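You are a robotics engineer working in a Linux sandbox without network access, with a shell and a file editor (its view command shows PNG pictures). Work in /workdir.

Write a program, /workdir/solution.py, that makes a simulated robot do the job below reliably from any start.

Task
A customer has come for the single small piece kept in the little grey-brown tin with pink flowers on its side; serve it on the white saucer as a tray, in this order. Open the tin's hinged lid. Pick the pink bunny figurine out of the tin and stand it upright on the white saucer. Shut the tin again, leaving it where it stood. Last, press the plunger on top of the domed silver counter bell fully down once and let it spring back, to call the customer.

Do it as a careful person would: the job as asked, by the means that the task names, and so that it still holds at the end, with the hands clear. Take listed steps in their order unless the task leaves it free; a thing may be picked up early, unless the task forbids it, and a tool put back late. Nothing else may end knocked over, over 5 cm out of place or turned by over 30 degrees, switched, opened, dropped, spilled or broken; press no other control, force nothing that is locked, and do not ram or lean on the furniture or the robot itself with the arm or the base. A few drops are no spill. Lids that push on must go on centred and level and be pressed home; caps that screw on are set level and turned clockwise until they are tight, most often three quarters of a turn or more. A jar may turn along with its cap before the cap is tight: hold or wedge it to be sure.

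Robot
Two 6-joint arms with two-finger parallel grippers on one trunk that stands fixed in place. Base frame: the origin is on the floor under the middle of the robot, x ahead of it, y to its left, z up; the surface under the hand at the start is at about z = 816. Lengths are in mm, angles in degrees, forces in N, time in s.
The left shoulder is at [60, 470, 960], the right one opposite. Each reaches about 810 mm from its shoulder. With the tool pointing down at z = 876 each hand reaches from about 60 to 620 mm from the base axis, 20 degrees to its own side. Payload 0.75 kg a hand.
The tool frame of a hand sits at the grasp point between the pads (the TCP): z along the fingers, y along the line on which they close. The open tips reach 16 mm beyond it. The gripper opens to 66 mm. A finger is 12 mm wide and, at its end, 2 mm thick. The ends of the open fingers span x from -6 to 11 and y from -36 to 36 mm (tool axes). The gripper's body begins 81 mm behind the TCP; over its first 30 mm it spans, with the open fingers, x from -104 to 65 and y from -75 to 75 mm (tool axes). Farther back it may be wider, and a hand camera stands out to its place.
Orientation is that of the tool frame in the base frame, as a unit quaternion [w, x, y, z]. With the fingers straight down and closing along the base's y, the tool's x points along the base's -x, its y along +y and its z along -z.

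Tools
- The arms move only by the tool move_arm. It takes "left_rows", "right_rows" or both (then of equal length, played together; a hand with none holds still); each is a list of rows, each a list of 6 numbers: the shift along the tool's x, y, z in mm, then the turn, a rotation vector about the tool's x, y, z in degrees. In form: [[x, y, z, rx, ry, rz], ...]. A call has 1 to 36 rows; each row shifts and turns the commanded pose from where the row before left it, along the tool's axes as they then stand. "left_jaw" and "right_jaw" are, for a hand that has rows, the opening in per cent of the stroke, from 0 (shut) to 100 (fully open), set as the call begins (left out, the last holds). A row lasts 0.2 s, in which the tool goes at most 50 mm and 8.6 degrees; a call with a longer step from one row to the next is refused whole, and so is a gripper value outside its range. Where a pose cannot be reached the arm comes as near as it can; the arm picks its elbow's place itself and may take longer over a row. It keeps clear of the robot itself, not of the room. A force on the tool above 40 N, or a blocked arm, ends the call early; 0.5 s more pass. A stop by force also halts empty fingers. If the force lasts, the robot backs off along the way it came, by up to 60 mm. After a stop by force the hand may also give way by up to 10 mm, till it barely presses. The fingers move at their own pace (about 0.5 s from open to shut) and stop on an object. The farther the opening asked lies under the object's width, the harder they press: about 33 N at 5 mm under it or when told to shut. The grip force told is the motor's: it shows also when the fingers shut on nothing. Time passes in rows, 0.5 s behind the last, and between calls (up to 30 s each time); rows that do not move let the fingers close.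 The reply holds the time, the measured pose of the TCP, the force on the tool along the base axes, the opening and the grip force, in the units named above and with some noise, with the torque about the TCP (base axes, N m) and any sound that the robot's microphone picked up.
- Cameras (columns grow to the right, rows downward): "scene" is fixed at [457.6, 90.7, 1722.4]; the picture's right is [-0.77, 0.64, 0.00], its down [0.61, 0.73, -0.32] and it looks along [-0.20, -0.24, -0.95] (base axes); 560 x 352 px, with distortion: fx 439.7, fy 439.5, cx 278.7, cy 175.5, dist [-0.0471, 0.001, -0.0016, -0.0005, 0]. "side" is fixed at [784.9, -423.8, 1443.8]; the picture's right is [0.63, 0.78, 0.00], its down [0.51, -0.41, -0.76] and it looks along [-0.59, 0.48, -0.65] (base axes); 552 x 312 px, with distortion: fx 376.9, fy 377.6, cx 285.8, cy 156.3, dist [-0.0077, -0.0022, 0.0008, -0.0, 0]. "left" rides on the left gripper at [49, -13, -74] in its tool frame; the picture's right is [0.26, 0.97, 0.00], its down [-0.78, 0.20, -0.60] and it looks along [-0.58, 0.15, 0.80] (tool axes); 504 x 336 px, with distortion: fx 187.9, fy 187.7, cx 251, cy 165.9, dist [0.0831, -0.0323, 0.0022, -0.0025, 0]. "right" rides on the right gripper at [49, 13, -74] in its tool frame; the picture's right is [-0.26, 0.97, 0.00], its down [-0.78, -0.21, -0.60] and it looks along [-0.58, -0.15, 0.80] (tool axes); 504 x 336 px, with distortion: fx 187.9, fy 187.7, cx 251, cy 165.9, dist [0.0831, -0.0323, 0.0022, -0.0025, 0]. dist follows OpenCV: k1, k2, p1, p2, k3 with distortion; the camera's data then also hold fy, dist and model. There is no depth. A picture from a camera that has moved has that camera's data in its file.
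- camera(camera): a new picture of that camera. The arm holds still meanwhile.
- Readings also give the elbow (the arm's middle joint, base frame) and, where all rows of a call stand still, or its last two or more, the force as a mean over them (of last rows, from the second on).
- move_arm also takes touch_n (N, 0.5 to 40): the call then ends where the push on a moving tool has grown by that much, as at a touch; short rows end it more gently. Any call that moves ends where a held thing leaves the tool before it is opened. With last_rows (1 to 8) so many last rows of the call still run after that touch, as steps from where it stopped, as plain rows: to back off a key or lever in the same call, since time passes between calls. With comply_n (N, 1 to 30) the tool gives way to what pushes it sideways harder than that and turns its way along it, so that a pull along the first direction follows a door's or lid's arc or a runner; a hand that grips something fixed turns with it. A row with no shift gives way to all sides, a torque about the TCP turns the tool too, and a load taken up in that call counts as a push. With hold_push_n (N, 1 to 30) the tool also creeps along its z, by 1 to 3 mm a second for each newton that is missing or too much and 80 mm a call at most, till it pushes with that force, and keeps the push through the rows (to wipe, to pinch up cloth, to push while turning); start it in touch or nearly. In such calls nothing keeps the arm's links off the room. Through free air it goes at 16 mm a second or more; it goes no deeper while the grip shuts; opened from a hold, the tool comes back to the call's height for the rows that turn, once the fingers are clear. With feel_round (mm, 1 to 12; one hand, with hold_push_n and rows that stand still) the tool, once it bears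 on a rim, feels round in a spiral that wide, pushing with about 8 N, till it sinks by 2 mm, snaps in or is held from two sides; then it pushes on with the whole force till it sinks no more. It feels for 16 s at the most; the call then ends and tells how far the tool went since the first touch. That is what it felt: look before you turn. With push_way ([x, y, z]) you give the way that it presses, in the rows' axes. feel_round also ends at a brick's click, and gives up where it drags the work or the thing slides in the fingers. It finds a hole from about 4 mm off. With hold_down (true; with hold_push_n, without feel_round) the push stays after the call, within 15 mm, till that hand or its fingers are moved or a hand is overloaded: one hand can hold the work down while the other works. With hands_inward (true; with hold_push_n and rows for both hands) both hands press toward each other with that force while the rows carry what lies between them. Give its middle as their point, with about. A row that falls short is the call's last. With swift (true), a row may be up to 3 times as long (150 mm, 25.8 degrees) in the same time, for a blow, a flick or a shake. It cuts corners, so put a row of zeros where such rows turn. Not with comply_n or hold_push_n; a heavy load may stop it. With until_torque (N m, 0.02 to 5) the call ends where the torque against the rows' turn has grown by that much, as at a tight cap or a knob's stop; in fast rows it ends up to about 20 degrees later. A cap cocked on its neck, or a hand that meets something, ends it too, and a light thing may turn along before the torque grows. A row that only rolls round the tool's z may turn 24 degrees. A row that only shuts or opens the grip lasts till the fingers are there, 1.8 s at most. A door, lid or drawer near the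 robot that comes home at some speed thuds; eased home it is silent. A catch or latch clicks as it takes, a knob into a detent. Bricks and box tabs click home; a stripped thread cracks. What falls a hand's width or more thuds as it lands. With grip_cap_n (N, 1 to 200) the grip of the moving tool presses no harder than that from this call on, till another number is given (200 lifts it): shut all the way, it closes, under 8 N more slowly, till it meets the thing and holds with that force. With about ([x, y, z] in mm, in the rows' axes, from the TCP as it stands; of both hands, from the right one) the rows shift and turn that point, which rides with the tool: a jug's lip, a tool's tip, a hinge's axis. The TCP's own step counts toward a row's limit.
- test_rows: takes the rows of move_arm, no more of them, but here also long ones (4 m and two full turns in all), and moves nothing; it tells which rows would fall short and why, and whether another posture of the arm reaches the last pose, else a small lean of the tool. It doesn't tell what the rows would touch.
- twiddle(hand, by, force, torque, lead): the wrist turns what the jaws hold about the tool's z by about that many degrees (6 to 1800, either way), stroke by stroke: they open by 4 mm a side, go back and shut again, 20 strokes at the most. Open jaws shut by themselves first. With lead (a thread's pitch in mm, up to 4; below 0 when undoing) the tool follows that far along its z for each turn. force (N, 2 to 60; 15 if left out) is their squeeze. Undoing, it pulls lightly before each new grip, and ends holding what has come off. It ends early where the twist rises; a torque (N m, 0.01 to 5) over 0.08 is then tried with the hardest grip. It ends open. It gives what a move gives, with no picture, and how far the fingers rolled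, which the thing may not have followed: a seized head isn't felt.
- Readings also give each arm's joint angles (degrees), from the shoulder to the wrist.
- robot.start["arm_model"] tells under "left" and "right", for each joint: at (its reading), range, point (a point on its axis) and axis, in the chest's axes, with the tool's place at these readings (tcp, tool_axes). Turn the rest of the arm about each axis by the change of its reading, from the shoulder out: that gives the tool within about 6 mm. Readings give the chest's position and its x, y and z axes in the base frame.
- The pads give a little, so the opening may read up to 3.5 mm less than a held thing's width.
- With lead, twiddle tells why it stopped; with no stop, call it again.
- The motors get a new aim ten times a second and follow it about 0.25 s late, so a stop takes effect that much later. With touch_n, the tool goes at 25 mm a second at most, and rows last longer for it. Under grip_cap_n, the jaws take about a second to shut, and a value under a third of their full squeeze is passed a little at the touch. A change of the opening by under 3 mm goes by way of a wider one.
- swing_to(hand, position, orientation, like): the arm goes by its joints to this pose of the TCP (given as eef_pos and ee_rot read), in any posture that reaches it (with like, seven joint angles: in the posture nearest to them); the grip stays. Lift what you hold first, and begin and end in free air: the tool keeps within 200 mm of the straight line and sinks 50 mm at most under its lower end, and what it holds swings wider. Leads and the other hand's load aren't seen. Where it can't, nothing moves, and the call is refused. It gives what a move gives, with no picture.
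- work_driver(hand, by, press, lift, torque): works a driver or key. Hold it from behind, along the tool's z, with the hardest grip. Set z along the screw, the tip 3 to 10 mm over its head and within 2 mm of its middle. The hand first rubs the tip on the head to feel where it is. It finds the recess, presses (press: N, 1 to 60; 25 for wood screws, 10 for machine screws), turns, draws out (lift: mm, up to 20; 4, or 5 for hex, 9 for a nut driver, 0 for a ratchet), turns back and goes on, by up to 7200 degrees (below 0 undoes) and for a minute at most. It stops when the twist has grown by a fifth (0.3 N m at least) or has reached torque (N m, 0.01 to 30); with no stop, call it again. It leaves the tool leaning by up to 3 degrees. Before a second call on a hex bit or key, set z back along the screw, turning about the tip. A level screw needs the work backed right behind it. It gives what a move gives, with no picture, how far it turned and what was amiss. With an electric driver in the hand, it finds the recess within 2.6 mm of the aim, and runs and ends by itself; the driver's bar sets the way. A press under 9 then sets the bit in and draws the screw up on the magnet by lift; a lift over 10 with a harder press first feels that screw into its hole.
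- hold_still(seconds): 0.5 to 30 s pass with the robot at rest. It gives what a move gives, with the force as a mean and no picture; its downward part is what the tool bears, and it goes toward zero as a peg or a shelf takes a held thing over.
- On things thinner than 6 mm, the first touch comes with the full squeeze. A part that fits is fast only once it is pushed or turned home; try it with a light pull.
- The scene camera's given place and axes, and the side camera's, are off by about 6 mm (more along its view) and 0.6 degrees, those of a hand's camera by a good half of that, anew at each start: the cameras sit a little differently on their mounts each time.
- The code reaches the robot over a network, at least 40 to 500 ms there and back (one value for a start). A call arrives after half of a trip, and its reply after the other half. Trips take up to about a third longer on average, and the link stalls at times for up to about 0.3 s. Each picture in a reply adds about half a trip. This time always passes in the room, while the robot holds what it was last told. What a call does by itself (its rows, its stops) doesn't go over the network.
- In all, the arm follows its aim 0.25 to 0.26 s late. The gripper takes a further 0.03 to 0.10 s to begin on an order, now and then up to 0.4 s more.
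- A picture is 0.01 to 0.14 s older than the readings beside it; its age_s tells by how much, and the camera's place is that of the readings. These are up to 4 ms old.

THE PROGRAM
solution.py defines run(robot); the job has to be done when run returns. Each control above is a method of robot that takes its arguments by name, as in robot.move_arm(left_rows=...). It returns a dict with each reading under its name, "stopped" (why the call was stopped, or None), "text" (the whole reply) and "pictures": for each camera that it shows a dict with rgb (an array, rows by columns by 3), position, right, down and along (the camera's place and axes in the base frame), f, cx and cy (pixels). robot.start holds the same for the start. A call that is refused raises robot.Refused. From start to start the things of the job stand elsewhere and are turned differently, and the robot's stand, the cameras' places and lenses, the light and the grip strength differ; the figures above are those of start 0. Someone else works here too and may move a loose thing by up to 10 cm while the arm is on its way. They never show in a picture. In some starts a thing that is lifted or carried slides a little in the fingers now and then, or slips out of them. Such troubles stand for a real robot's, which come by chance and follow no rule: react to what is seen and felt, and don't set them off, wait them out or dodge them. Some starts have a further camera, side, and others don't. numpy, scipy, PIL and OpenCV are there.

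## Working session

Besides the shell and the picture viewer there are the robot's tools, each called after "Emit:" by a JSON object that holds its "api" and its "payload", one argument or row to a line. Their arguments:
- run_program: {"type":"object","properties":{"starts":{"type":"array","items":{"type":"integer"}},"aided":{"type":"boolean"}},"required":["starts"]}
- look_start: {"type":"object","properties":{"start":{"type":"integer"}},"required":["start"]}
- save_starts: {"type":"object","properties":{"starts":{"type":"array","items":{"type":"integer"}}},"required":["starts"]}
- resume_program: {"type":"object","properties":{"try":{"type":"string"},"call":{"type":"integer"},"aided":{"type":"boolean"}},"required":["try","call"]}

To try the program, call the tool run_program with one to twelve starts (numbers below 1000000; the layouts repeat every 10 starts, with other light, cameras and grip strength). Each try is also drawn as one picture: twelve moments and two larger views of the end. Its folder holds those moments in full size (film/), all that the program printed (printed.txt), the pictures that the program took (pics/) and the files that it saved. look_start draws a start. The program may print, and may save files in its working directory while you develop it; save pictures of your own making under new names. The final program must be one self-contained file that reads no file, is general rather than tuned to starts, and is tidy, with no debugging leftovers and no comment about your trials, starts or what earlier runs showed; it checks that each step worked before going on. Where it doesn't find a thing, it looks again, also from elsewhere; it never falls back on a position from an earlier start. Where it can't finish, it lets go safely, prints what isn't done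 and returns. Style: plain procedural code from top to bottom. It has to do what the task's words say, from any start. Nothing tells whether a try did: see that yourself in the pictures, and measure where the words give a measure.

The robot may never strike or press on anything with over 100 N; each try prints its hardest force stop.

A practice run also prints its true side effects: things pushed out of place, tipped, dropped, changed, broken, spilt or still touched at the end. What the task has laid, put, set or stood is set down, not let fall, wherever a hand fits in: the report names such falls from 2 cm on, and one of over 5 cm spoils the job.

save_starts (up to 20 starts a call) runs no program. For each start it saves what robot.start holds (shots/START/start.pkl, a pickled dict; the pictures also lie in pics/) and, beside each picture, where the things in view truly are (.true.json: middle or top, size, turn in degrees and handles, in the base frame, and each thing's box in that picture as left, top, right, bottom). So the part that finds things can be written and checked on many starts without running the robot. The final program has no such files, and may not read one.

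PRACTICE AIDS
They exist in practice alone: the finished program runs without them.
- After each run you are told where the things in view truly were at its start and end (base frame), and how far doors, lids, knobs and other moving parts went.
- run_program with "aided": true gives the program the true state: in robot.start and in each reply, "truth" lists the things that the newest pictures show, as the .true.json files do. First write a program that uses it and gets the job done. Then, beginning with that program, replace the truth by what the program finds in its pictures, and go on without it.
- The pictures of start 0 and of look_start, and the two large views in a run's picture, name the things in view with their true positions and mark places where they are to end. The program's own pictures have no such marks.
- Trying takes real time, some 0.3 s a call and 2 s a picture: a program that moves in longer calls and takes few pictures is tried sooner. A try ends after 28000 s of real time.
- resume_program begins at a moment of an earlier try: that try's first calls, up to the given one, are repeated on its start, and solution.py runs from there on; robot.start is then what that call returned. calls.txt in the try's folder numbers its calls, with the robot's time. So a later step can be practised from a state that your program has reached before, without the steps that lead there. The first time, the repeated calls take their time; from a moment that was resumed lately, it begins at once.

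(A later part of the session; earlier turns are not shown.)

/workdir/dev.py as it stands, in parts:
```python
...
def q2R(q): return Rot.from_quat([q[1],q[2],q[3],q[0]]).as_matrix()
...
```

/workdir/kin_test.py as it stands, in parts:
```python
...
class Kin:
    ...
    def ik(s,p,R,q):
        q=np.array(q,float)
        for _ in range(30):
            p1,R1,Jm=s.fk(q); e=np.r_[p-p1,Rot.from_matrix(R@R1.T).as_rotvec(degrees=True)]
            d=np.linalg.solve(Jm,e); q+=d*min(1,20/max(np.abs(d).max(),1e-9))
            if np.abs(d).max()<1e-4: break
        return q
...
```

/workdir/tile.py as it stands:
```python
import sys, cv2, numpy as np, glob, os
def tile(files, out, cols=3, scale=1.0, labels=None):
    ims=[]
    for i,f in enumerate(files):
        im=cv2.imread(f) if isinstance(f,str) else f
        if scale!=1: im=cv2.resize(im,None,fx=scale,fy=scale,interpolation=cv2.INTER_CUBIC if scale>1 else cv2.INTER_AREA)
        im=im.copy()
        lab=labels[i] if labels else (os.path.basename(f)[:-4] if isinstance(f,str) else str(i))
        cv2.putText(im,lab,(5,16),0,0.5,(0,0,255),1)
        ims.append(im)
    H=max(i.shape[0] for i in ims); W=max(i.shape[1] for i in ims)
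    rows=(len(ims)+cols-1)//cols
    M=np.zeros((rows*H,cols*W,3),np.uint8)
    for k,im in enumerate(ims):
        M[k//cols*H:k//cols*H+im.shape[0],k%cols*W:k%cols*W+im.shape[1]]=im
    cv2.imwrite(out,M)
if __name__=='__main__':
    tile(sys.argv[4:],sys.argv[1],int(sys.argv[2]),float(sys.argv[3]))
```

```bash
cd /workdir; cat > an4.py <<'EOF'
from dev import *
from kin_test import Kin,J
np.set_printoptions(suppress=True, precision=2, linewidth=200)
print(np.array((3, 2.6, 2.2, 1.8, 1.4, 1, 0, -1, -3, -2.6, -2.2, -1.8, -1.4, -1, 0)))
for jj in (1,2,4):
  for s in (1,4,13):
    st,log=pickle.load(open(f'runs/007_start{s}/log.pkl','rb'))
    for h in ('right','left'):
        k=Kin(st,h); E=[];O=[]
        for hh,tag,qc,r in log:
            if hh!=h: continue
            q=k.ik(np.array(r[h+'_eef_pos']),q2R(r[h+'_ee_rot']),np.array(r[h+'_joint angles'])[J])
            (E if tag==jj else O).append((qc-q)[jj])
        print('J',jj+1,s,h[0],np.array(E))
        if s==4 and h=='right': print('    others',np.array(O))
EOF
python3 an4.py
```

```text
[ 3.   2.6  2.2  1.8  1.4  1.   0.  -1.  -3.  -2.6 -2.2 -1.8 -1.4 -1.   0. ]
J 2 1 r [ 0.9   0.44  0.06 -0.34 -0.76 -1.12 -1.37 -1.5  -1.32 -0.91 -0.53 -0.08  0.33  0.68  0.71]
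J 2 1 l [ 0.77  0.43 -0.   -0.35 -0.79 -1.14 -1.36 -1.44 -1.55 -1.08 -0.73 -0.32  0.11  0.5   1.08]
J 2 4 r [ 0.77  0.31 -0.12 -0.52 -0.89 -1.2  -1.3  -1.22 -1.34 -0.99 -0.59 -0.1   0.27  0.56  0.85]
    others [-1.24 -1.1  -1.14 -1.14 -1.16 -1.1  -1.05 -1.13 -1.07 -1.02 -0.99 -0.94 -0.9  -0.89 -0.93 -0.9   0.53  0.47  0.47  0.43  0.37  0.43  0.44  0.41  0.32  0.29  0.33  0.24  0.29  0.22  0.27  0.26  0.22
  0.18  0.17  0.16  0.14  0.16  0.14  0.13  0.14  0.15  0.08  0.13  0.15  0.14  0.12  0.09  0.09  0.09  0.09  0.08  0.04  0.1  -0.01 -0.02  0.02  0.05  0.02  0.01  0.04  0.03  0.   -0.07 -0.06 -0.04
 -0.05 -0.08 -0.05 -0.06 -0.12 -0.09 -0.09 -0.11 -0.12 -0.12 -0.94]
J 2 4 l [ 0.95  0.47  0.05 -0.34 -0.76 -1.09 -1.17 -1.34 -1.06 -0.57 -0.22  0.26  0.66  1.03  1.22]
J 2 13 r [ 0.66  0.17 -0.19 -0.6  -0.99 -1.34 -1.26 -1.32 -1.42 -0.98 -0.56 -0.17  0.2   0.65  0.59]
J 2 13 l [ 0.75  0.32 -0.06 -0.46 -0.85 -1.28 -1.3  -1.47 -1.41 -0.98 -0.56 -0.16  0.2   0.61  0.61]
J 3 1 r [ 0.02 -0.46 -0.85 -0.77 -0.56 -0.26 -0.49 -0.59 -0.03  0.06  0.29  0.19  0.6   0.22  0.17]
J 3 1 l [ 0.31 -0.12 -0.46 -0.23 -0.3  -0.39 -0.5  -0.64 -0.54 -0.03  0.17  0.07  0.25  0.42  0.67]
J 3 4 r [ 0.23 -0.21 -0.45 -0.46 -0.33 -0.68 -0.73 -0.52 -0.49 -0.23 -0.07  0.23  0.15  0.24  0.31]
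    others [ 0.42  0.26  0.32  0.26  0.23  0.13  0.01  0.15  0.1   0.07  0.03 -0.03 -0.07 -0.08 -0.03 -0.07 -0.07 -0.01  0.05  0.05  0.04 -0.03 -0.08  0.01 -0.09 -0.07 -0.07 -0.18 -0.13 -0.22 -0.14  0.09  0.03
  0.05  0.    0.01  0.01 -0.07 -0.02 -0.01 -0.01 -0.06  0.05 -0.07 -0.1  -0.02 -0.13 -0.08 -0.1  -0.08  0.03 -0.01  0.04 -0.09  0.09  0.06 -0.06 -0.05 -0.02 -0.01 -0.09 -0.11 -0.04  0.05  0.02 -0.01
  0.03  0.06 -0.03 -0.03  0.05 -0.07 -0.04 -0.02  0.02 -0.    0.12]
J 3 4 l [-0.01 -0.4  -0.36 -0.73 -0.52 -0.8  -0.47 -0.4  -0.45 -0.1   0.    0.01  0.03 -0.01  0.27]
J 3 13 r [ 0.48  0.09 -0.41 -0.37 -0.52 -0.32 -0.52 -0.24 -0.44  0.07  0.46  0.5   0.45  0.49  0.28]
J 3 13 l [ 0.34 -0.11 -0.5  -0.69 -0.54 -0.52 -0.44 -0.65 -0.65 -0.23  0.12  0.09  0.44  0.21  0.32]
J 5 1 r [ 0.77  0.43  0.04 -0.4  -0.19 -0.48 -0.14 -0.08 -0.5   0.03  0.2   0.61  0.64  0.21  0.32]
J 5 1 l [ 0.55  0.26 -0.14 -0.1  -0.43 -0.36 -0.27  0.07 -0.3   0.41  0.27  0.42  0.3   0.13  0.43]
J 5 4 r [ 0.62  0.12 -0.18 -0.29 -0.25 -0.05 -0.09  0.25 -0.25  0.01  0.27  0.36  0.52  0.66  0.39]
    others [-0.32 -0.23 -0.31 -0.18 -0.07  0.1   0.19  0.07  0.06  0.03  0.06  0.14  0.17  0.15  0.08  0.16  0.18 -0.25 -0.08 -0.09 -0.01  0.12  0.12  0.19  0.06  0.32  0.32  0.45  0.34  0.34  0.25  0.18  0.05
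  0.   -0.05 -0.13  0.11  0.14  0.12  0.02  0.47  0.52  0.19  0.28  0.06  0.23  0.09  0.22  0.14  0.25  0.25  0.2   0.17 -0.11  0.11  0.1   0.26  0.09  0.27  0.03  0.04  0.39  0.29  0.1   0.15  0.21
  0.16  0.18  0.31  0.31  0.22  0.37  0.34  0.3   0.26  0.21  0.8 ]
J 5 4 l [ 0.92  0.32 -0.08 -0.26 -0.24 -0.14  0.03  0.15 -0.41  0.38  0.53  0.61  0.91  0.68  0.82]
J 5 13 r [ 0.73  0.09  0.03 -0.38 -0.46 -0.42 -0.46 -0.3  -0.76 -0.16  0.26  0.42  0.5   0.09  0.15]
J 5 13 l [ 0.51 -0.13 -0.08 -0.39 -0.64 -0.49 -0.43 -0.45 -0.17  0.18  0.2   0.45  0.68  0.28  0.42]
```

```bash
cd /workdir && ls && cat mk.sh && wc -l parts/* && cat parts/00_head.py parts/05_shapes.py parts/10_motion.py
```

```text
__pycache__
an1.pkl
an1.py
an2.py
an3.py
an4.py
circ.pkl
dev.py
dq.pkl
fing.pkl
fing.py
fing2.py
fing3.pkl
fing3.py
h0.py
kin_test.py
mk.sh
mont.py
o.txt
parts
pics
play.py
runs
shots
show.py
sim.py
solution.py
start0
summ.py
tile.py
tv1.py
tv2.py
tv3.py
viz
z1.py
z2.py
z3.py
z4.py
#!/bin/bash
cd /workdir; cat parts/[0-9]*.py $1 parts/dev.py > solution.py; python3 -m py_compile solution.py
   26 parts/00_head.py
   99 parts/05_shapes.py
  139 parts/10_motion.py
  112 parts/20_vision.py
   79 parts/25_look.py
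   86 parts/30_steps.py
   29 parts/dev.py
   31 parts/t1.py
   24 parts/t_motion.py
  625 total
"""Serves the bunny figurine from the floral tin on the saucer, shuts the tin and rings the counter bell."""
import cv2
import numpy as np
from scipy.spatial.transform import Rotation

X, Y, Z = np.eye(3)
DOWN = np.diag([-1.0, 1.0, -1.0])


class Trouble(Exception):
    """A step could not be done."""


# ---------------------------------------------------------------- geometry

def turn(axis, degrees=1.0):
    return Rotation.from_rotvec(np.asarray(axis, float) * degrees, degrees=True).as_matrix()


def turn_vector(R):
    return Rotation.from_matrix(R).as_rotvec(degrees=True)


def length(v):
    return float(np.linalg.norm(v))


# ---------------------------------------------------------------- the shapes of the things
# A pose is [x, y, z of the foot's middle, tilt about x, tilt about y, turn, the lid's angle].
# An edge is a row of five vectors: a point, the step to the next one, the way to its lighter side,
# and the normals of the two faces that meet in it.

TABLE = 816.0
TIN_HALF = np.array([19.9, 52.4])
TIN_RIM, TIN_TOP, TIN_WALL = 60.0, 70.7, 2.0
HINGE = np.array([20.0, 0.0, TIN_RIM])
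SAUCER_WELL = 9.0
PLUNGER_TOP, PLUNGER_TRAVEL = 60.0, 6.0


def frame(pose):
    return pose[:3], turn([pose[3], pose[4], 0]) @ turn(Z, pose[5])


def placed(edges, origin, R):
    edges = edges @ R.T
    edges[:, 0] += origin
    return edges


def stretch(a, b, lighter, faces=(Z, -Z), spacing=4.0):
    """Edges along a straight line; with opposite faces they show from every side."""
    count = max(1, round(length(b - a) / spacing))
    step = (b - a) / count
    return [[a + step * (i + 0.5), step, lighter, *faces] for i in range(count)]


def sides(half, chamfer):
    """Start, end and outward normal of each side of a rectangle with cut corners."""
    (a, b), c = half, chamfer
    corners = np.array([[a, c - b, 0], [a, b - c, 0], [a - c, b, 0], [c - a, b, 0]])
    corners = np.vstack([corners, -corners])
    return [(p, q, np.cross(q - p, Z) / length(q - p)) for p, q in zip(corners, np.roll(corners, -1, 0))]


def case(low, high, mouth=None):
    """The outer edges of a piece of the tin, and the inner edge of its rim at the height `mouth`."""
    edges, walls = [], sides(TIN_HALF, 3.2)
    for (a, b, out), (_, _, before) in zip(walls, walls[-1:] + walls):
        edges += stretch(a + low * Z, b + low * Z, out - Z, (out, -Z))
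        edges += stretch(a + high * Z, b + high * Z, out + Z, (out, Z))
        edges += stretch(a + low * Z, a + high * Z, out + before, (out, before))
    if mouth is not None:
        for a, b, out in sides(TIN_HALF - TIN_WALL, 2.2):
            edges += stretch(a + mouth * Z, b + mouth * Z, out)
    return np.array(edges)


def ring(radius, height, lighter, slope=None):
    """A level circle, lighter outside (1) or inside (-1); with a slope it is the foot of a wall that must be in view."""
    edges = []
    for angle in np.linspace(0, 360, round(radius * 1.5), endpoint=False):
        out = turn(Z, angle) @ X
        faces = (Z, -Z) if slope is None else (out + slope * Z, -Z)
        edges.append([radius * out + height * Z, 4.2 * np.cross(Z, out), lighter * out, *faces])
    return np.array(edges)


SHUT_EDGES, BODY_EDGES, LID_EDGES = case(0, TIN_TOP), case(0, TIN_RIM, TIN_RIM), case(TIN_RIM, TIN_TOP, TIN_RIM)
SAUCER_EDGES = ring(75.2, 19.0, -1)
BELL_EDGES = np.vstack([ring(43.7, 0.0, 1, 0.25), ring(37.5, 15.8, -1, 0.25)])


def lid_frame(pose):
    origin, R = frame(pose)
    swung = R @ turn(Y, pose[6])
    return origin + R @ HINGE - swung @ HINGE, swung


def shut_tin_shape(pose):
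    return placed(SHUT_EDGES, *frame(pose)), []


def open_tin_shape(pose):
    """Edges, and the boxes (origin, axes, foot, top) that may hide them."""
    body, lid = frame(pose), lid_frame(pose)
    return (np.vstack([placed(BODY_EDGES, *body), placed(LID_EDGES, *lid)]),
            [(*body, 0, TIN_RIM), (*lid, TIN_RIM, TIN_TOP)])


def ramp(value, zero, one):
    return np.clip((value - zero) / (one - zero), 0, 1)


# `likeness` rates the step in log brightness and log warmth from an edge's darker side to its lighter one.
SHUT_TIN = {'name': 'tin', 'shape': shut_tin_shape, 'turns': True, 'lid': False, 'margin': 6.0,
            'likeness': lambda light, warm: ramp(light, 0.0, 0.15) * ramp(-warm, 0.03, 0.12) * ramp(-warm, 0.7, 0.45)}
OPEN_TIN = dict(SHUT_TIN, shape=open_tin_shape, lid=True)
SAUCER = {'name': 'saucer', 'shape': lambda pose: (placed(SAUCER_EDGES, *frame(pose)), []),
          'turns': False, 'lid': False, 'margin': 8.0,
          'likeness': lambda light, warm: ramp(light, 0.03, 0.14) * ramp(np.abs(warm), 0.25, 0.12)}
BELL = {'name': 'bell', 'shape': lambda pose: (placed(BELL_EDGES, *frame(pose)), []),
        'turns': False, 'lid': False, 'margin': 3.5,
        'likeness': lambda light, warm: ramp(light, 0.15, 0.6) * ramp(np.abs(warm), 0.5, 0.25)}


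# ---------------------------------------------------------------- moving the arms

JOINTS = [0, 1, 3, 4, 5, 6]
HAND_LENGTH, ARM_LENGTH = 200.0, 598.0                  # from the wrist to the grasp point, and to the shoulder at most
PLAY = np.array([0.2, 1.05, 0.37, 0.22, 0.37, 0.3])     # degrees by which friction makes each joint trail its command
OFFSET_SPREAD = np.array([2.0, 1.5, 2.0, 4.0, 3.0, 3.5])  # degrees by which a joint may lie from its reading


def make_arm(robot, name):
    model = robot.start['arm_model'][name]
    chest, origin = np.array(robot.start['chest axes']).T, np.array(robot.start['chest position'])
    axes = np.array(model['axis'])[JOINTS] @ chest.T
    arm = {'robot': robot, 'name': name, 'side': 1 if name == 'left' else -1,
           'at': np.array(model['at'])[JOINTS], 'range': np.array(model['range'])[JOINTS],
           'points': np.array(model['point'])[JOINTS] @ chest.T + origin,
           'axes': axes / np.linalg.norm(axes, axis=1, keepdims=True),
           'tcp': chest @ model['tcp'] + origin,
           'tool': Rotation.from_matrix(chest @ np.array(model['tool_axes']).T).as_matrix(),
           'slack': np.zeros(6), 'offset': np.zeros(6)}
    take_readings(arm, robot.start)
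    picture = robot.start['pictures'][name]
    arm['camera_axes'] = arm['R'].T @ camera_axes(picture)
    arm['camera_told'] = arm['camera_place'] = arm['R'].T @ (picture['position'] - arm['p'])
    sway = forward(arm, arm['q'])[2][:3] / 8
    arm['information'] = np.diag(1 / OFFSET_SPREAD ** 2) + sway.T @ sway
    arm['calibrated'] = False
    return arm


def forward(arm, q):
    """Place, axes and Jacobian of the tool at these joint angles."""
    R, t, points, axes = np.eye(3), np.zeros(3), [], []
    turns = Rotation.from_rotvec(arm['axes'] * (q - arm['at'])[:, None], degrees=True).as_matrix()
    for point, axis, Q in zip(arm['points'], arm['axes'], turns):
        points.append(R @ point + t)
        axes.append(R @ axis)
        t, R = t + R @ (point - Q @ point), R @ Q
    p = R @ arm['tcp'] + t
    return p, R @ arm['tool'], np.vstack([np.radians(np.cross(axes, p - np.array(points))).T, np.transpose(axes)])


def inverse(arm, p, R, q):
    """The joint angles near q that give this pose."""
    for _ in range(40):
        p1, R1, jacobian = forward(arm, q)
        miss = np.r_[p - p1, turn_vector(R @ R1.T)]
        if length(miss) < 0.01:
            return q
        step = np.linalg.lstsq(jacobian, miss, rcond=None)[0]
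        q = q + step * min(1.0, 15 / np.abs(step).max())
    raise Trouble(f"the {arm['name']} arm does not reach {np.round(p)}")


def update_pose(arm):
    """Where the tool truly is: the joints' readings plus the offsets that the hand's pictures have shown."""
    arm['p'], arm['R'], _ = forward(arm, arm['q'] + arm['offset'])


def take_readings(arm, reply):
    name = arm['name']
    w, x, y, z = reply[name + '_ee_rot']
    arm['q'] = inverse(arm, np.array(reply[name + '_eef_pos']), Rotation.from_quat([x, y, z, w]).as_matrix(),
                       np.array(reply[name + '_joint angles'])[JOINTS])
    update_pose(arm)
    arm['gap'], arm['force'] = reply[name + '_finger_gap'], np.array(reply[name + '_ft_force'])


def follow(arm, poses, gap=None, rest=1, **options):
    """Leads the tool through the poses in one call, taking up each joint's play in the way that it turns."""
    q, slack, rows = arm['q'], arm['slack'], []
    p0, R0, _ = forward(arm, q + slack)
    for p, R in poses:
        goal = inverse(arm, p, R, q + arm['offset']) - arm['offset']
        turning = np.abs(goal - q) > 0.07
        slack, q = np.where(turning, np.sign(goal - q) * PLAY, slack), np.where(turning, goal, q)
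        p1, R1, _ = forward(arm, q + slack)
        rows.append([*(R0.T @ (p1 - p0)), *turn_vector(R0.T @ R1)])
        p0, R0 = p1, R1
    options[arm['name'] + '_rows'] = [[float(v) for v in row] for row in rows] + [[0.0] * 6] * rest
    if gap is not None:
        options[arm['name'] + '_jaw'] = float(np.clip(gap / 0.66, 0, 100))
    reply = arm['robot'].move_arm(**options)
    take_readings(arm, reply)
    arm['slack'] = np.clip(q + slack - arm['q'], -PLAY, PLAY)
    return reply


def wrist(p, R):
    return p - HAND_LENGTH * R[:, 2]


def reaches(arm, p, R, spare=0.0):
    return length(wrist(p, R) - arm['points'][1]) < ARM_LENGTH - spare


def line(arm, p, R, speed):
    """Poses that take the wrist straight to its place for this pose, at most `speed` mm a row and eased at both ends."""
    start, twist = wrist(arm['p'], arm['R']), turn_vector(R @ arm['R'].T)
    span = max(length(p - arm['p']), length(twist) * 6)
    count = int(max(1, np.ceil(1.6 * span / speed), np.ceil(np.sqrt(span) * 0.8)))
    poses = []
    for share in (1 - np.cos(np.pi * np.arange(1, count + 1) / count)) / 2:
        turned = turn(twist, share) @ arm['R']
        poses.append((start + share * (wrist(p, R) - start) + HAND_LENGTH * turned[:, 2], turned))
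    return poses


def lead(arm, poses, gap=None, **options):
    """Follows any number of poses; gives up if the arm meets something hard."""
    for first in range(0, max(1, len(poses)), 34):
        reply = follow(arm, poses[first:first + 34], gap, **options)
        if reply['stopped']:
            raise Trouble(f"the {arm['name']} arm was stopped: {reply['stopped']}")
    return reply


def go(arm, p, R, speed=32, within=None, gap=None):
    """Moves to a pose, and corrects till the tool is within so many mm of it."""
    lead(arm, line(arm, p, R, speed), gap)
    for _ in range(5):
        if within is None or length(arm['p'] - p) < within:
            break
        lead(arm, line(arm, p, R, speed))


def set_gap(arm, gap, **options):
    return lead(arm, [], gap, rest=4, **options)


def leaned(arm, point, R, held=np.zeros(3), spare=8.0):
    """The pose that puts the tool's point `held` at this point, leaning from R no more than the reach asks."""
    axis = np.cross(point - arm['points'][1], Z)
    for lean in range(0, 62, 2):
        tilted = turn(axis / length(axis), lean) @ R
        if reaches(arm, point - tilted @ held, tilted, spare):
            return point - tilted @ held, tilted
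    raise Trouble(f"the {arm['name']} arm does not reach {np.round(point)}")
```

```bash
cd /workdir && cat parts/20_vision.py parts/25_look.py
```

```text
# ---------------------------------------------------------------- finding shapes in pictures

def camera_axes(picture):
    return Rotation.from_matrix(np.column_stack([picture['right'], picture['down'], picture['along']])).as_matrix()


def make_view(picture):
    rgb = cv2.GaussianBlur(np.asarray(picture['rgb'], np.float32), (0, 0), 0.8) + 4
    return {'picture': picture, 'rgb': rgb, 'R': camera_axes(picture), 't': np.array(picture['position'], float),
            'tone': np.dstack([np.log(rgb.mean(2)), np.log(rgb[..., 0] / rgb[..., 2])]),
            'free': np.pad(np.ones(np.array(rgb.shape[:2]) - 6, bool), 3)}


def project(view, local):
    """Pixels of points that are given in the camera's own axes."""
    picture = view['picture']
    k1, k2, p1, p2, k3 = picture.get('dist', np.zeros(5))
    x, y, depth = np.moveaxis(local, -1, 0)
    depth = np.maximum(depth, np.hypot(x, y) / 1.8 + 1e-6)
    x, y = x / depth, y / depth
    r2 = x * x + y * y
    swell = 1 + r2 * (k1 + r2 * (k2 + r2 * k3))
    return np.stack([picture['cx'] + picture['f'] * (x * swell + 2 * p1 * x * y + p2 * (r2 + 2 * x * x)),
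                     picture['cy'] + picture.get('fy', picture['f']) * (y * swell + 2 * p2 * x * y + p1 * (r2 + 2 * y * y))], -1)


def pixel_values(image, pixels):
    columns = np.clip(np.rint(pixels[..., 0]).astype(int), 0, image.shape[1] - 1)
    return image[np.clip(np.rint(pixels[..., 1]).astype(int), 0, image.shape[0] - 1), columns]


def showing(points, edges, boxes, eye):
    """Which of the edges at these points stand out as seen from the eye."""
    rays = eye - points
    shows = (rays * edges[:, 3]).sum(-1) * (rays * edges[:, 4]).sum(-1) < 0
    for origin, R, foot, top in boxes:
        start, way = (edges[:, 0] - origin) @ R, rays @ R + 1e-9
        near, far = (np.r_[1 - TIN_HALF, foot + 0.7] - start) / way, (np.r_[TIN_HALF - 1, top - 0.7] - start) / way
        shows &= np.maximum(np.minimum(near, far).max(-1), 0) > np.maximum(near, far).min(-1)
    return shows


def search(view, thing, poses, radius, step):
    """Tries the poses at the places of a grid round them; gives the best pose and its score from 0 to 1."""
    ticks = np.arange(-(radius // step), radius // step + 1) * step
    shifts = np.array([[x, y, 0] for x in ticks for y in ticks if np.hypot(x, y) <= radius])
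    best = (poses[0], 0.0)
    for pose in poses:
        edges, boxes = thing['shape'](pose)
        edges = edges[::1 + len(edges) // 90]
        place, edge = np.nonzero(showing(edges[:, 0] + shifts[:, None], edges, boxes, view['t']))
        rays = edges[edge, 0] + shifts[place] - view['t']
        across = np.cross(edges[edge, 1], rays)
        sizes = np.linalg.norm(across, axis=1) + 1e-9
        across *= (np.sign((across * edges[edge, 2]).sum(1)) * thing['margin'] / sizes)[:, None]
        sizes /= np.linalg.norm(rays, axis=1)
        light, dark = (project(view, (rays + way * across) @ view['R']) for way in (1, -1))
        seen = pixel_values(view['free'], light) & pixel_values(view['free'], dark)
        likeness = thing['likeness'](*(pixel_values(view['tone'], light) - pixel_values(view['tone'], dark)).T)
        alike, in_view, whole = (np.bincount(place, sizes * part, len(shifts)) for part in (likeness * seen, seen, 1))
        scores = alike / np.maximum(in_view, 0.7 * whole + 1)
        if scores.max() > best[1]:
            top = (scores > scores.max() - 0.02) & (np.linalg.norm(shifts - shifts[scores.argmax()], axis=1) < 15)
            best = (pose + np.r_[shifts[top].mean(0), 0, 0, 0, 0], float(scores.max()))
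    return best


def nearest_steps(view, pixels, normals, reach):
    """For each pixel, how far along its normal the likeliest step in colour lies, and how clear that is."""
    offsets = np.arange(-2 * reach - 1, 2 * reach + 1.1, 0.25)
    spots = (pixels[:, None] + normals[:, None] * offsets[:, None]).astype(np.float32)
    colours = cv2.remap(view['rgb'], spots, None, cv2.INTER_LINEAR, borderMode=cv2.BORDER_REPLICATE)
    steps, offsets = (colours[:, 8:] - colours[:, :-8]) / colours.mean((1, 2), keepdims=True), offsets[4:-4]
    light, warm = steps.mean(2), 2 * (steps[..., 0] - steps[..., 2])
    strength, rightness = np.hypot(light, warm), np.where(light > warm, 1.0, 0.4)
    best = (rightness * np.minimum(strength, 0.25 + 0.1 * strength) * np.exp(-(offsets / reach) ** 2 / 4)).argmax(1)
    return offsets[best], (rightness * ramp(strength, 0.02, 0.09))[np.arange(len(best)), best]


def fit_edges(view, scene, start, expected, information):
    """Adjusts the numbers of scene(numbers) -> (edges, boxes, camera axes, camera place) to the picture.

    Gives the numbers, their information matrix, and the share of the edges in view that the picture bears out.
    """
    def pixels_of(numbers, use, part=1, amount=0.0):
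        edges, _, R, t = scene(numbers)
        return project(view, (edges[use, 0] + amount * edges[use, part] - t) @ R)

    numbers, total, support = np.array(start, float), information, 0.0
    for reach in (7, 7, 4, 4, 2.5, 2.5, 1.5, 1.5):
        edges, boxes, R, t = scene(numbers)
        use = showing(edges[:, 0], edges, boxes, t) & pixel_values(view['free'], project(view, (edges[:, 0] - t) @ R))
        if use.sum() < 15:
            return numbers, information, 0.0
        pixels = pixels_of(numbers, use)
        along, lighter = (10 * (pixels_of(numbers, use, part, 0.1) - pixels) for part in (1, 2))
        spans = np.linalg.norm(along, axis=1) + 1e-9
        normals = along[:, ::-1] * [1, -1] / spans[:, None]
        normals *= np.sign((normals * lighter).sum(1))[:, None]
        misses, clearness = nearest_steps(view, pixels, normals, reach)
        slopes = np.column_stack([((pixels_of(numbers + 0.01 * unit, use) - pixels) * normals).sum(1) * 100
                                  for unit in np.eye(len(numbers))])
        sizes, change = np.minimum(spans / 4, 1), np.zeros(len(numbers))
        for tolerance in (0.8, 0.4, 0.3, 0.3):
            weights = sizes * clearness / (1 + ((misses - slopes @ change) / (tolerance * reach)) ** 2) / (0.6 * reach) ** 2
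            total = information + slopes.T @ (slopes * weights[:, None])
            change = np.linalg.solve(total, slopes.T @ (weights * misses) + information @ (expected - numbers))
        numbers += change
        support = (sizes * clearness * (np.abs(misses - slopes @ change) < 1.2)).sum() / sizes.sum()
    return numbers, total, float(support)


# ---------------------------------------------------------------- looking with a hand's camera

def finger_corners(gap, side, back):
    """The tip's two corners and the points so far behind them along the finger's edges, in the tool's axes."""
    front, rear = np.array([9.7, gap / 2 + 0.15, 16]), np.array([-0.5, gap / 2, 16])
    corners = [front + back * np.array([0.18, 0.5, -1]), front, rear, rear + back * np.array([-0.37, 0.1, -1])]
    return np.array(corners) * [1, side, 1]


def calibrate(arm, view):
    """Finds from the fingertips' outline where the camera truly sits on the hand."""
    edges = []
    for side in (1, -1):
        a, b, c, d = finger_corners(arm['gap'], side, 22)
        edges += stretch(a, b, X, spacing=2) + stretch(b, c, Z, spacing=2) + stretch(c, d, -X, spacing=2)
    edges, told = np.array(edges), arm['camera_told']
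    fits = [fit_edges(view, lambda place: (edges, [], arm['camera_axes'], place), told + [x, y, 0], told, np.eye(3) / 16)
            for x in (0, -4, 4) for y in (0, -4, 4)]
    place, _, support = max(fits, key=lambda fit: fit[2])
    if support > 0.75:
        arm['camera_place'], arm['calibrated'] = place, True


def hand_camera(arm, offset):
    p, R, _ = forward(arm, arm['q'] + offset)
    return R @ arm['camera_axes'], p + R @ arm['camera_place']


def hand_view(arm):
    """A new picture from the hand, with its fingers blanked out."""
    view = make_view(arm['robot'].camera(camera=arm['name'])['pictures'][arm['name']])
    R = view['R'] @ arm['camera_axes'].T
    q = inverse(arm, view['t'] - R @ arm['camera_told'], R, arm['q'])
    arm['q'], arm['slack'] = q, np.clip(arm['slack'] + arm['q'] - q, -PLAY, PLAY)
    update_pose(arm)
    if not arm['calibrated']:
        calibrate(arm, view)
    fingers = np.zeros(view['free'].shape, np.uint8)
    for side in (1, -1):
        points = np.vstack([finger_corners(arm['gap'], side, back) for back in (20, 40)] + [finger_corners(arm['gap'], side, 70)[3:]])
        points = np.vstack([points, np.array([[20, 40, -32], [10, 90, -40]]) * [1, side, 1] + side * arm['gap'] / 2 * Y])
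        pixels = project(view, (points - arm['camera_place']) @ arm['camera_axes'])
        cv2.fillConvexPoly(fingers, cv2.convexHull(pixels.astype(np.int32)), 1)
    view['free'] &= cv2.dilate(fingers, np.ones((9, 9), np.uint8)) == 0
    view['R'], view['t'] = hand_camera(arm, arm['offset'])
    return view


def fit_thing(arm, view, thing, pose, resting=True):
    """Fits the thing's pose and the arm's joint offsets to a picture; gives the pose, the offsets, their spread, the support."""
    spread = np.array([30, 30, *((1.0, 0.4, 0.4) if resting else (5, 5, 5)), 15, 20 if thing['lid'] else 0.01])
    information = np.diag(np.r_[np.zeros(6), 1 / spread ** 2])
    information[:6, :6] = arm['information']
    expected = np.r_[arm['offset'], pose[:2], TABLE, 0, 0, pose[5:]]
    numbers, total, support = fit_edges(view, lambda n: (*thing['shape'](n[6:]), *hand_camera(arm, n[:6])),
                                        np.r_[arm['offset'], pose], expected, information)
    surprise = (numbers - expected) @ information @ (numbers - expected)
    return numbers[6:], numbers[:6], np.linalg.inv(total)[:6, :6], support - 0.01 * max(0, surprise - 15)


def locate(arm, view, thing, pose, lids=(0,), resting=True):
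    """The thing's pose in this view, sought first near the given pose and then farther round; None if it is not there."""
    upright = np.r_[pose[:2], TABLE, 0, 0, pose[5], 0]
    best = fit_thing(arm, view, thing, pose, resting)
    for enough, radius, step, turns in ((0.97, 36, 4, (-8, 0, 8)), (0.75, 140, 6, range(-45, 46, 15))):
        if best[3] < enough:
            poses = [upright + [0, 0, 0, 0, 0, t, lid] for t in (turns if thing['turns'] else [0]) for lid in lids]
            guess, _ = search(view, thing, poses, radius, step)
            best = max(best, fit_thing(arm, view, thing, guess, resting), key=lambda fit: fit[3])
    pose, offset, spread, support = best
    print('   seen', thing['name'], np.round(pose, 1), 'support %.2f' % support, 'offset', np.round(offset, 1))  # DEV
    if support < 0.62:
        return None
    arm['offset'], arm['information'] = offset, np.linalg.inv(spread + 0.1 ** 2 * np.eye(6))
    update_pose(arm)
    view['R'], view['t'] = hand_camera(arm, offset)
    return pose
```

```bash
cd /workdir && cat parts/30_steps.py parts/t1.py parts/dev.py sim.py show.py
```

```text
# ---------------------------------------------------------------- the steps of the job

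TIP_FRONT = np.array([10.0, 0.0, 16.0])     # points of the fingers, midway between them, in the tool's axes
TIP_MIDDLE = np.array([3.0, 0.0, 16.0])
FINGER_BACK = np.array([-4.5, 0.0, 9.0])


def pitched(degrees):
    """The fingers closing along y and pointing so far from straight down toward x."""
    return turn(Y, -degrees) @ DOWN


def on_thing(pose, point, R, held):
    """The tool's pose that has axes R and its point `held` at `point`, both given in the thing's axes."""
    origin, axes = frame(pose)
    return origin + axes @ (point - R @ held), axes @ R


def round_hinge(point, degrees):
    return HINGE + turn(Y, degrees) @ (point - HINGE)


def survey(view, thing):
    turns = range(-90, 90, 15) if thing['turns'] else [0]
    pose, _ = search(view, thing, [np.array([450, 0, TABLE, 0, 0, t, 0.0]) for t in turns], 460, thing['margin'] * 1.2)
    return search(view, thing, [pose + [0, 0, 0, 0, 0, t, 0] for t in (range(-12, 13, 4) if thing['turns'] else [0])], 10, 2)


def park(arm):
    if arm['p'][2] < TABLE + 170:
        go(arm, *leaned(arm, np.r_[arm['p'][:2], TABLE + 190], arm['R']))
    go(arm, np.array([270, 480 * arm['side'], TABLE + 240]), DOWN, gap=66)


def look(arm, thing, pose, **options):
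    pose = locate(arm, hand_view(arm), thing, pose, **options)
    if pose is None:
        raise Trouble('lost ' + thing['name'])
    return pose


def view_from(arm, pose, height, pitch, distance):
    go(arm, *leaned(arm, pose[:3] + height * Z, turn(Z, pose[5]) @ pitched(pitch), np.array([10, 0, distance])), gap=66)


def pinch_pose(arm, tin, lean, lid=0.0, back=0.0):
    R = turn(X, -lean * arm['side']) @ turn(Z, -90 * arm['side']) @ DOWN
    point = np.array([0, 25 * arm['side'], TIN_RIM + 4 + back]) - back * 0.5 * R[:, 2]
    return on_thing(tin, round_hinge(point, lid), turn(Y, lid) @ R, TIP_FRONT)


def crack_lid(arm, tin, lean=40, angle=42):
    for back in (60, 18):
        go(arm, *pinch_pose(arm, tin, lean, back=back), gap=66)
        tin = look(arm, SHUT_TIN, tin)
    go(arm, *pinch_pose(arm, tin, lean), speed=6, within=1.5)
    look(arm, SHUT_TIN, tin)
    go(arm, *pinch_pose(arm, tin, lean), speed=6, within=1.2)
    set_gap(arm, 0, grip_cap_n=12)
    print('pinch gap', arm['gap'])
    lead(arm, [pinch_pose(arm, tin, lean, a) for a in np.linspace(0, 12, 9)[1:]])
    hand_view(arm)
    lead(arm, [pinch_pose(arm, tin, lean, a) for a in np.linspace(12, angle, 16)[1:]])
    hand_view(arm)
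    set_gap(arm, 58)
    go(arm, *pinch_pose(arm, tin, lean, angle, 25), speed=10)
    return np.r_[tin[:6], angle]


def push_pose(tin, lid, clear=0.0):
    return on_thing(tin, round_hinge(np.array([-TIN_HALF[0], 0, TIN_RIM]), lid) + clear * np.array([-0.85, 0, 0.3]), pitched(45), FINGER_BACK)


def push_lid_open(arm, tin):
    go(arm, *push_pose(tin, tin[6], 45), gap=46)
    tin = look(arm, OPEN_TIN, tin, lids=(0, 15, 30, 45))
    go(arm, *push_pose(tin, tin[6], 8), speed=8, within=2)
    lead(arm, [push_pose(tin, a) for a in np.linspace(tin[6], 96, 24)])
    go(arm, *push_pose(tin, 96, 35), speed=10)
    return np.r_[tin[:6], 94]


def grasp_pose(tin, pitch, up=0.0):
    return on_thing(tin, np.array([2, 0, 40 + up]), pitched(pitch), TIP_MIDDLE)


def run(robot):
    left, right = make_arm(robot, 'left'), make_arm(robot, 'right')
    park(left); park(right)
    view = make_view(robot.camera(camera='scene')['pictures']['scene'])
    tin, saucer, bell = (survey(view, t)[0] for t in (SHUT_TIN, SAUCER, BELL))
    print(tin, saucer, bell)
    arm = right
    view_from(arm, tin, 35, 25, 130); tin = look(arm, SHUT_TIN, tin)
    tin = crack_lid(arm, tin)
    view_from(arm, tin, 45, 35, 130); tin = look(arm, OPEN_TIN, tin, lids=(0, 15, 30, 45))
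    tin = push_lid_open(arm, tin)
    view_from(arm, tin, 45, 20, 120); tin = look(arm, OPEN_TIN, tin, lids=(70, 85, 100))
    go(arm, *grasp_pose(tin, 20, 40), gap=54); tin = look(arm, OPEN_TIN, tin, lids=(70, 85, 100))
    go(arm, *grasp_pose(tin, 20, 25), speed=6, within=1.5); tin = look(arm, OPEN_TIN, tin, lids=(70, 85, 100))
    go(arm, *grasp_pose(tin, 20, 0), speed=5, within=1.5); hand_view(arm)
    set_gap(arm, 0, grip_cap_n=20); hand_view(arm)
    for up in (15, 40, 70):
        go(arm, *grasp_pose(tin, 20, up), speed=5); hand_view(arm)
    R = arm['R']
    p = np.r_[saucer[:2], TABLE + SAUCER_WELL + 36] - R @ TIP_MIDDLE
    go(arm, p + 60 * Z, R, speed=15); saucer = look(arm, SAUCER, saucer)
    p = np.r_[saucer[:2], saucer[2] + SAUCER_WELL + 36] - R @ TIP_MIDDLE
    go(arm, p + 10 * Z, R, speed=8, within=1.5); hand_view(arm)
    go(arm, p - 1 * Z, R, speed=3); hand_view(arm)
    set_gap(arm, 55); hand_view(arm)
    go(arm, p + 40 * Z, R, speed=8); hand_view(arm)
    for yaw, pitch, d in ((0, 20, 80), (0, 50, 70), (60, 50, 70), (100, 50, 70)):
        go(arm, *leaned(arm, saucer[:3] + 35 * Z, turn(Z, yaw) @ pitched(pitch), np.array([10, 0, d])), gap=66); look(arm, SAUCER, saucer)
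    park(arm)
    robot.camera(camera='scene')

import pickle
np.set_printoptions(suppress=True, precision=1, linewidth=200)
class Logged:
    def __init__(s, robot):
        s.robot = robot; s.start = robot.start; s.Refused = robot.Refused; s.T = {}; s.n = 0; s.views = []
    def camera(s, camera):
        r = s.robot.camera(camera=camera); s.n += 1
        for t in r.get('truth', []): s.T[t['name']] = t
        t = s.T; f = lambda k: [t[k].get(x) for x in ('centre', 'yaw', 'tilt')] if k in t else None
        print(s.n, 'PIC', camera, *(('lid', t.get('floral tin lid', {}).get('now'), 'tin', f('floral tin'), 'bunny', f('pink bunny figurine')) if t else ()))
        return r
    def move_arm(s, **k):
        r = s.robot.move_arm(**k); s.n += 1; h = 'left' if 'left_rows' in k else 'right'
        extra = [l for l in r['text'].split('\n') if not any(l.startswith(x) for x in ('time', 'left_', 'right_', 'chest', 'left joints', 'right joints'))]
        print(s.n, h[0], 't%.0f' % r['time'], len(k[h+'_rows']), np.array(r[h+'_eef_pos']), 'F', np.array(r[h+'_ft_force']).round(), 'gap', r[h+'_finger_gap'], r[h+'_gripper_force'], r['stopped'] or '', extra or '')
        return r
    def __getattr__(s, k): return getattr(s.robot, k)
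_hand_view = hand_view
VIEWS = []
def hand_view(arm):
    v = _hand_view(arm); VIEWS.append({'n': arm['robot'].n, 'arm': {k: np.copy(x) if isinstance(x, np.ndarray) else x for k, x in arm.items() if k != 'robot'}, 'picture': v['picture'], 'free': v['free'], 'truth': dict(arm['robot'].T), 'fits': []}); return v
_locate = locate
def locate(arm, view, thing, pose, **k):
    p = _locate(arm, view, thing, pose, **k); VIEWS[-1]['fits'].append((thing['name'], thing['lid'], pose, p, view['R'], view['t'], k)); return p
_run = run
def run(robot):
    try: _run(Logged(robot))
    finally: pickle.dump(VIEWS, open('views.pkl', 'wb'))
from dev import *
import time,sys
np.set_printoptions(suppress=True, precision=2, linewidth=200)
import os
exec(''.join(open('parts/'+f).read() for f in sorted(os.listdir('parts')) if f[0].isdigit()))
NAMES={'tin':'floral tin','saucer':'saucer','bell':'counter bell'}
class Fake:
    def __init__(s,st): s.start=st
    def camera(s,camera): return {'pictures':{camera:s.pic}}
def overlay(view,thing,pose,s=2,col=(0,255,0),im=None):
    if im is None:
        im=np.asarray(view['picture']['rgb'])[...,::-1].copy(); im[~view['free']]=im[~view['free']]*0.7+30; im=cv2.resize(im,None,fx=s,fy=s,interpolation=cv2.INTER_CUBIC)
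    if pose is not None:
        e,b=thing['shape'](pose); ok=showing(e[:,0],e,b,view['t'])
        for a in project(view,(e[ok,0]-view['t'])@view['R']): cv2.circle(im,tuple(((a+.5)*s).astype(int)),1,col,-1)
    return im
from sim import *
# show.py run_dir [numbers] : overlays of the logged hand views
d=glob.glob('runs/'+sys.argv[1]+'*')[0]; V=pickle.load(open(d+'/views.pkl','rb')); sel=sys.argv[2] if len(sys.argv)>2 else '0-9999'
want=set()
for r in sel.split(','): a,b=(r.split('-')*2)[:2]; want|=set(range(int(a),int(b)+1))
sc=float(sys.argv[3]) if len(sys.argv)>3 else 1; cols=int(sys.argv[4]) if len(sys.argv)>4 else 4
ims=[];L=[]
for v in V:
    if v['n'] in want:
        im=cv2.resize(np.asarray(v['picture']['rgb'])[...,::-1],None,fx=sc,fy=sc,interpolation=cv2.INTER_CUBIC)
        for name,lid,g,p,R,t,k in v['fits']:
            th={'tin':OPEN_TIN if lid else SHUT_TIN,'saucer':SAUCER,'bell':BELL}.get(name) or globals()[name.upper()]
            overlay(dict(picture=v['picture'],R=R,t=t),th,g if p is None else p,sc,(0,0,255) if p is None else (0,255,0),im)
        ims.append(im[:int(250*sc),int(50*sc):int(450*sc)]); L.append(str(v['n']))
tile(ims,'viz/a.png',cols,1,L)
```

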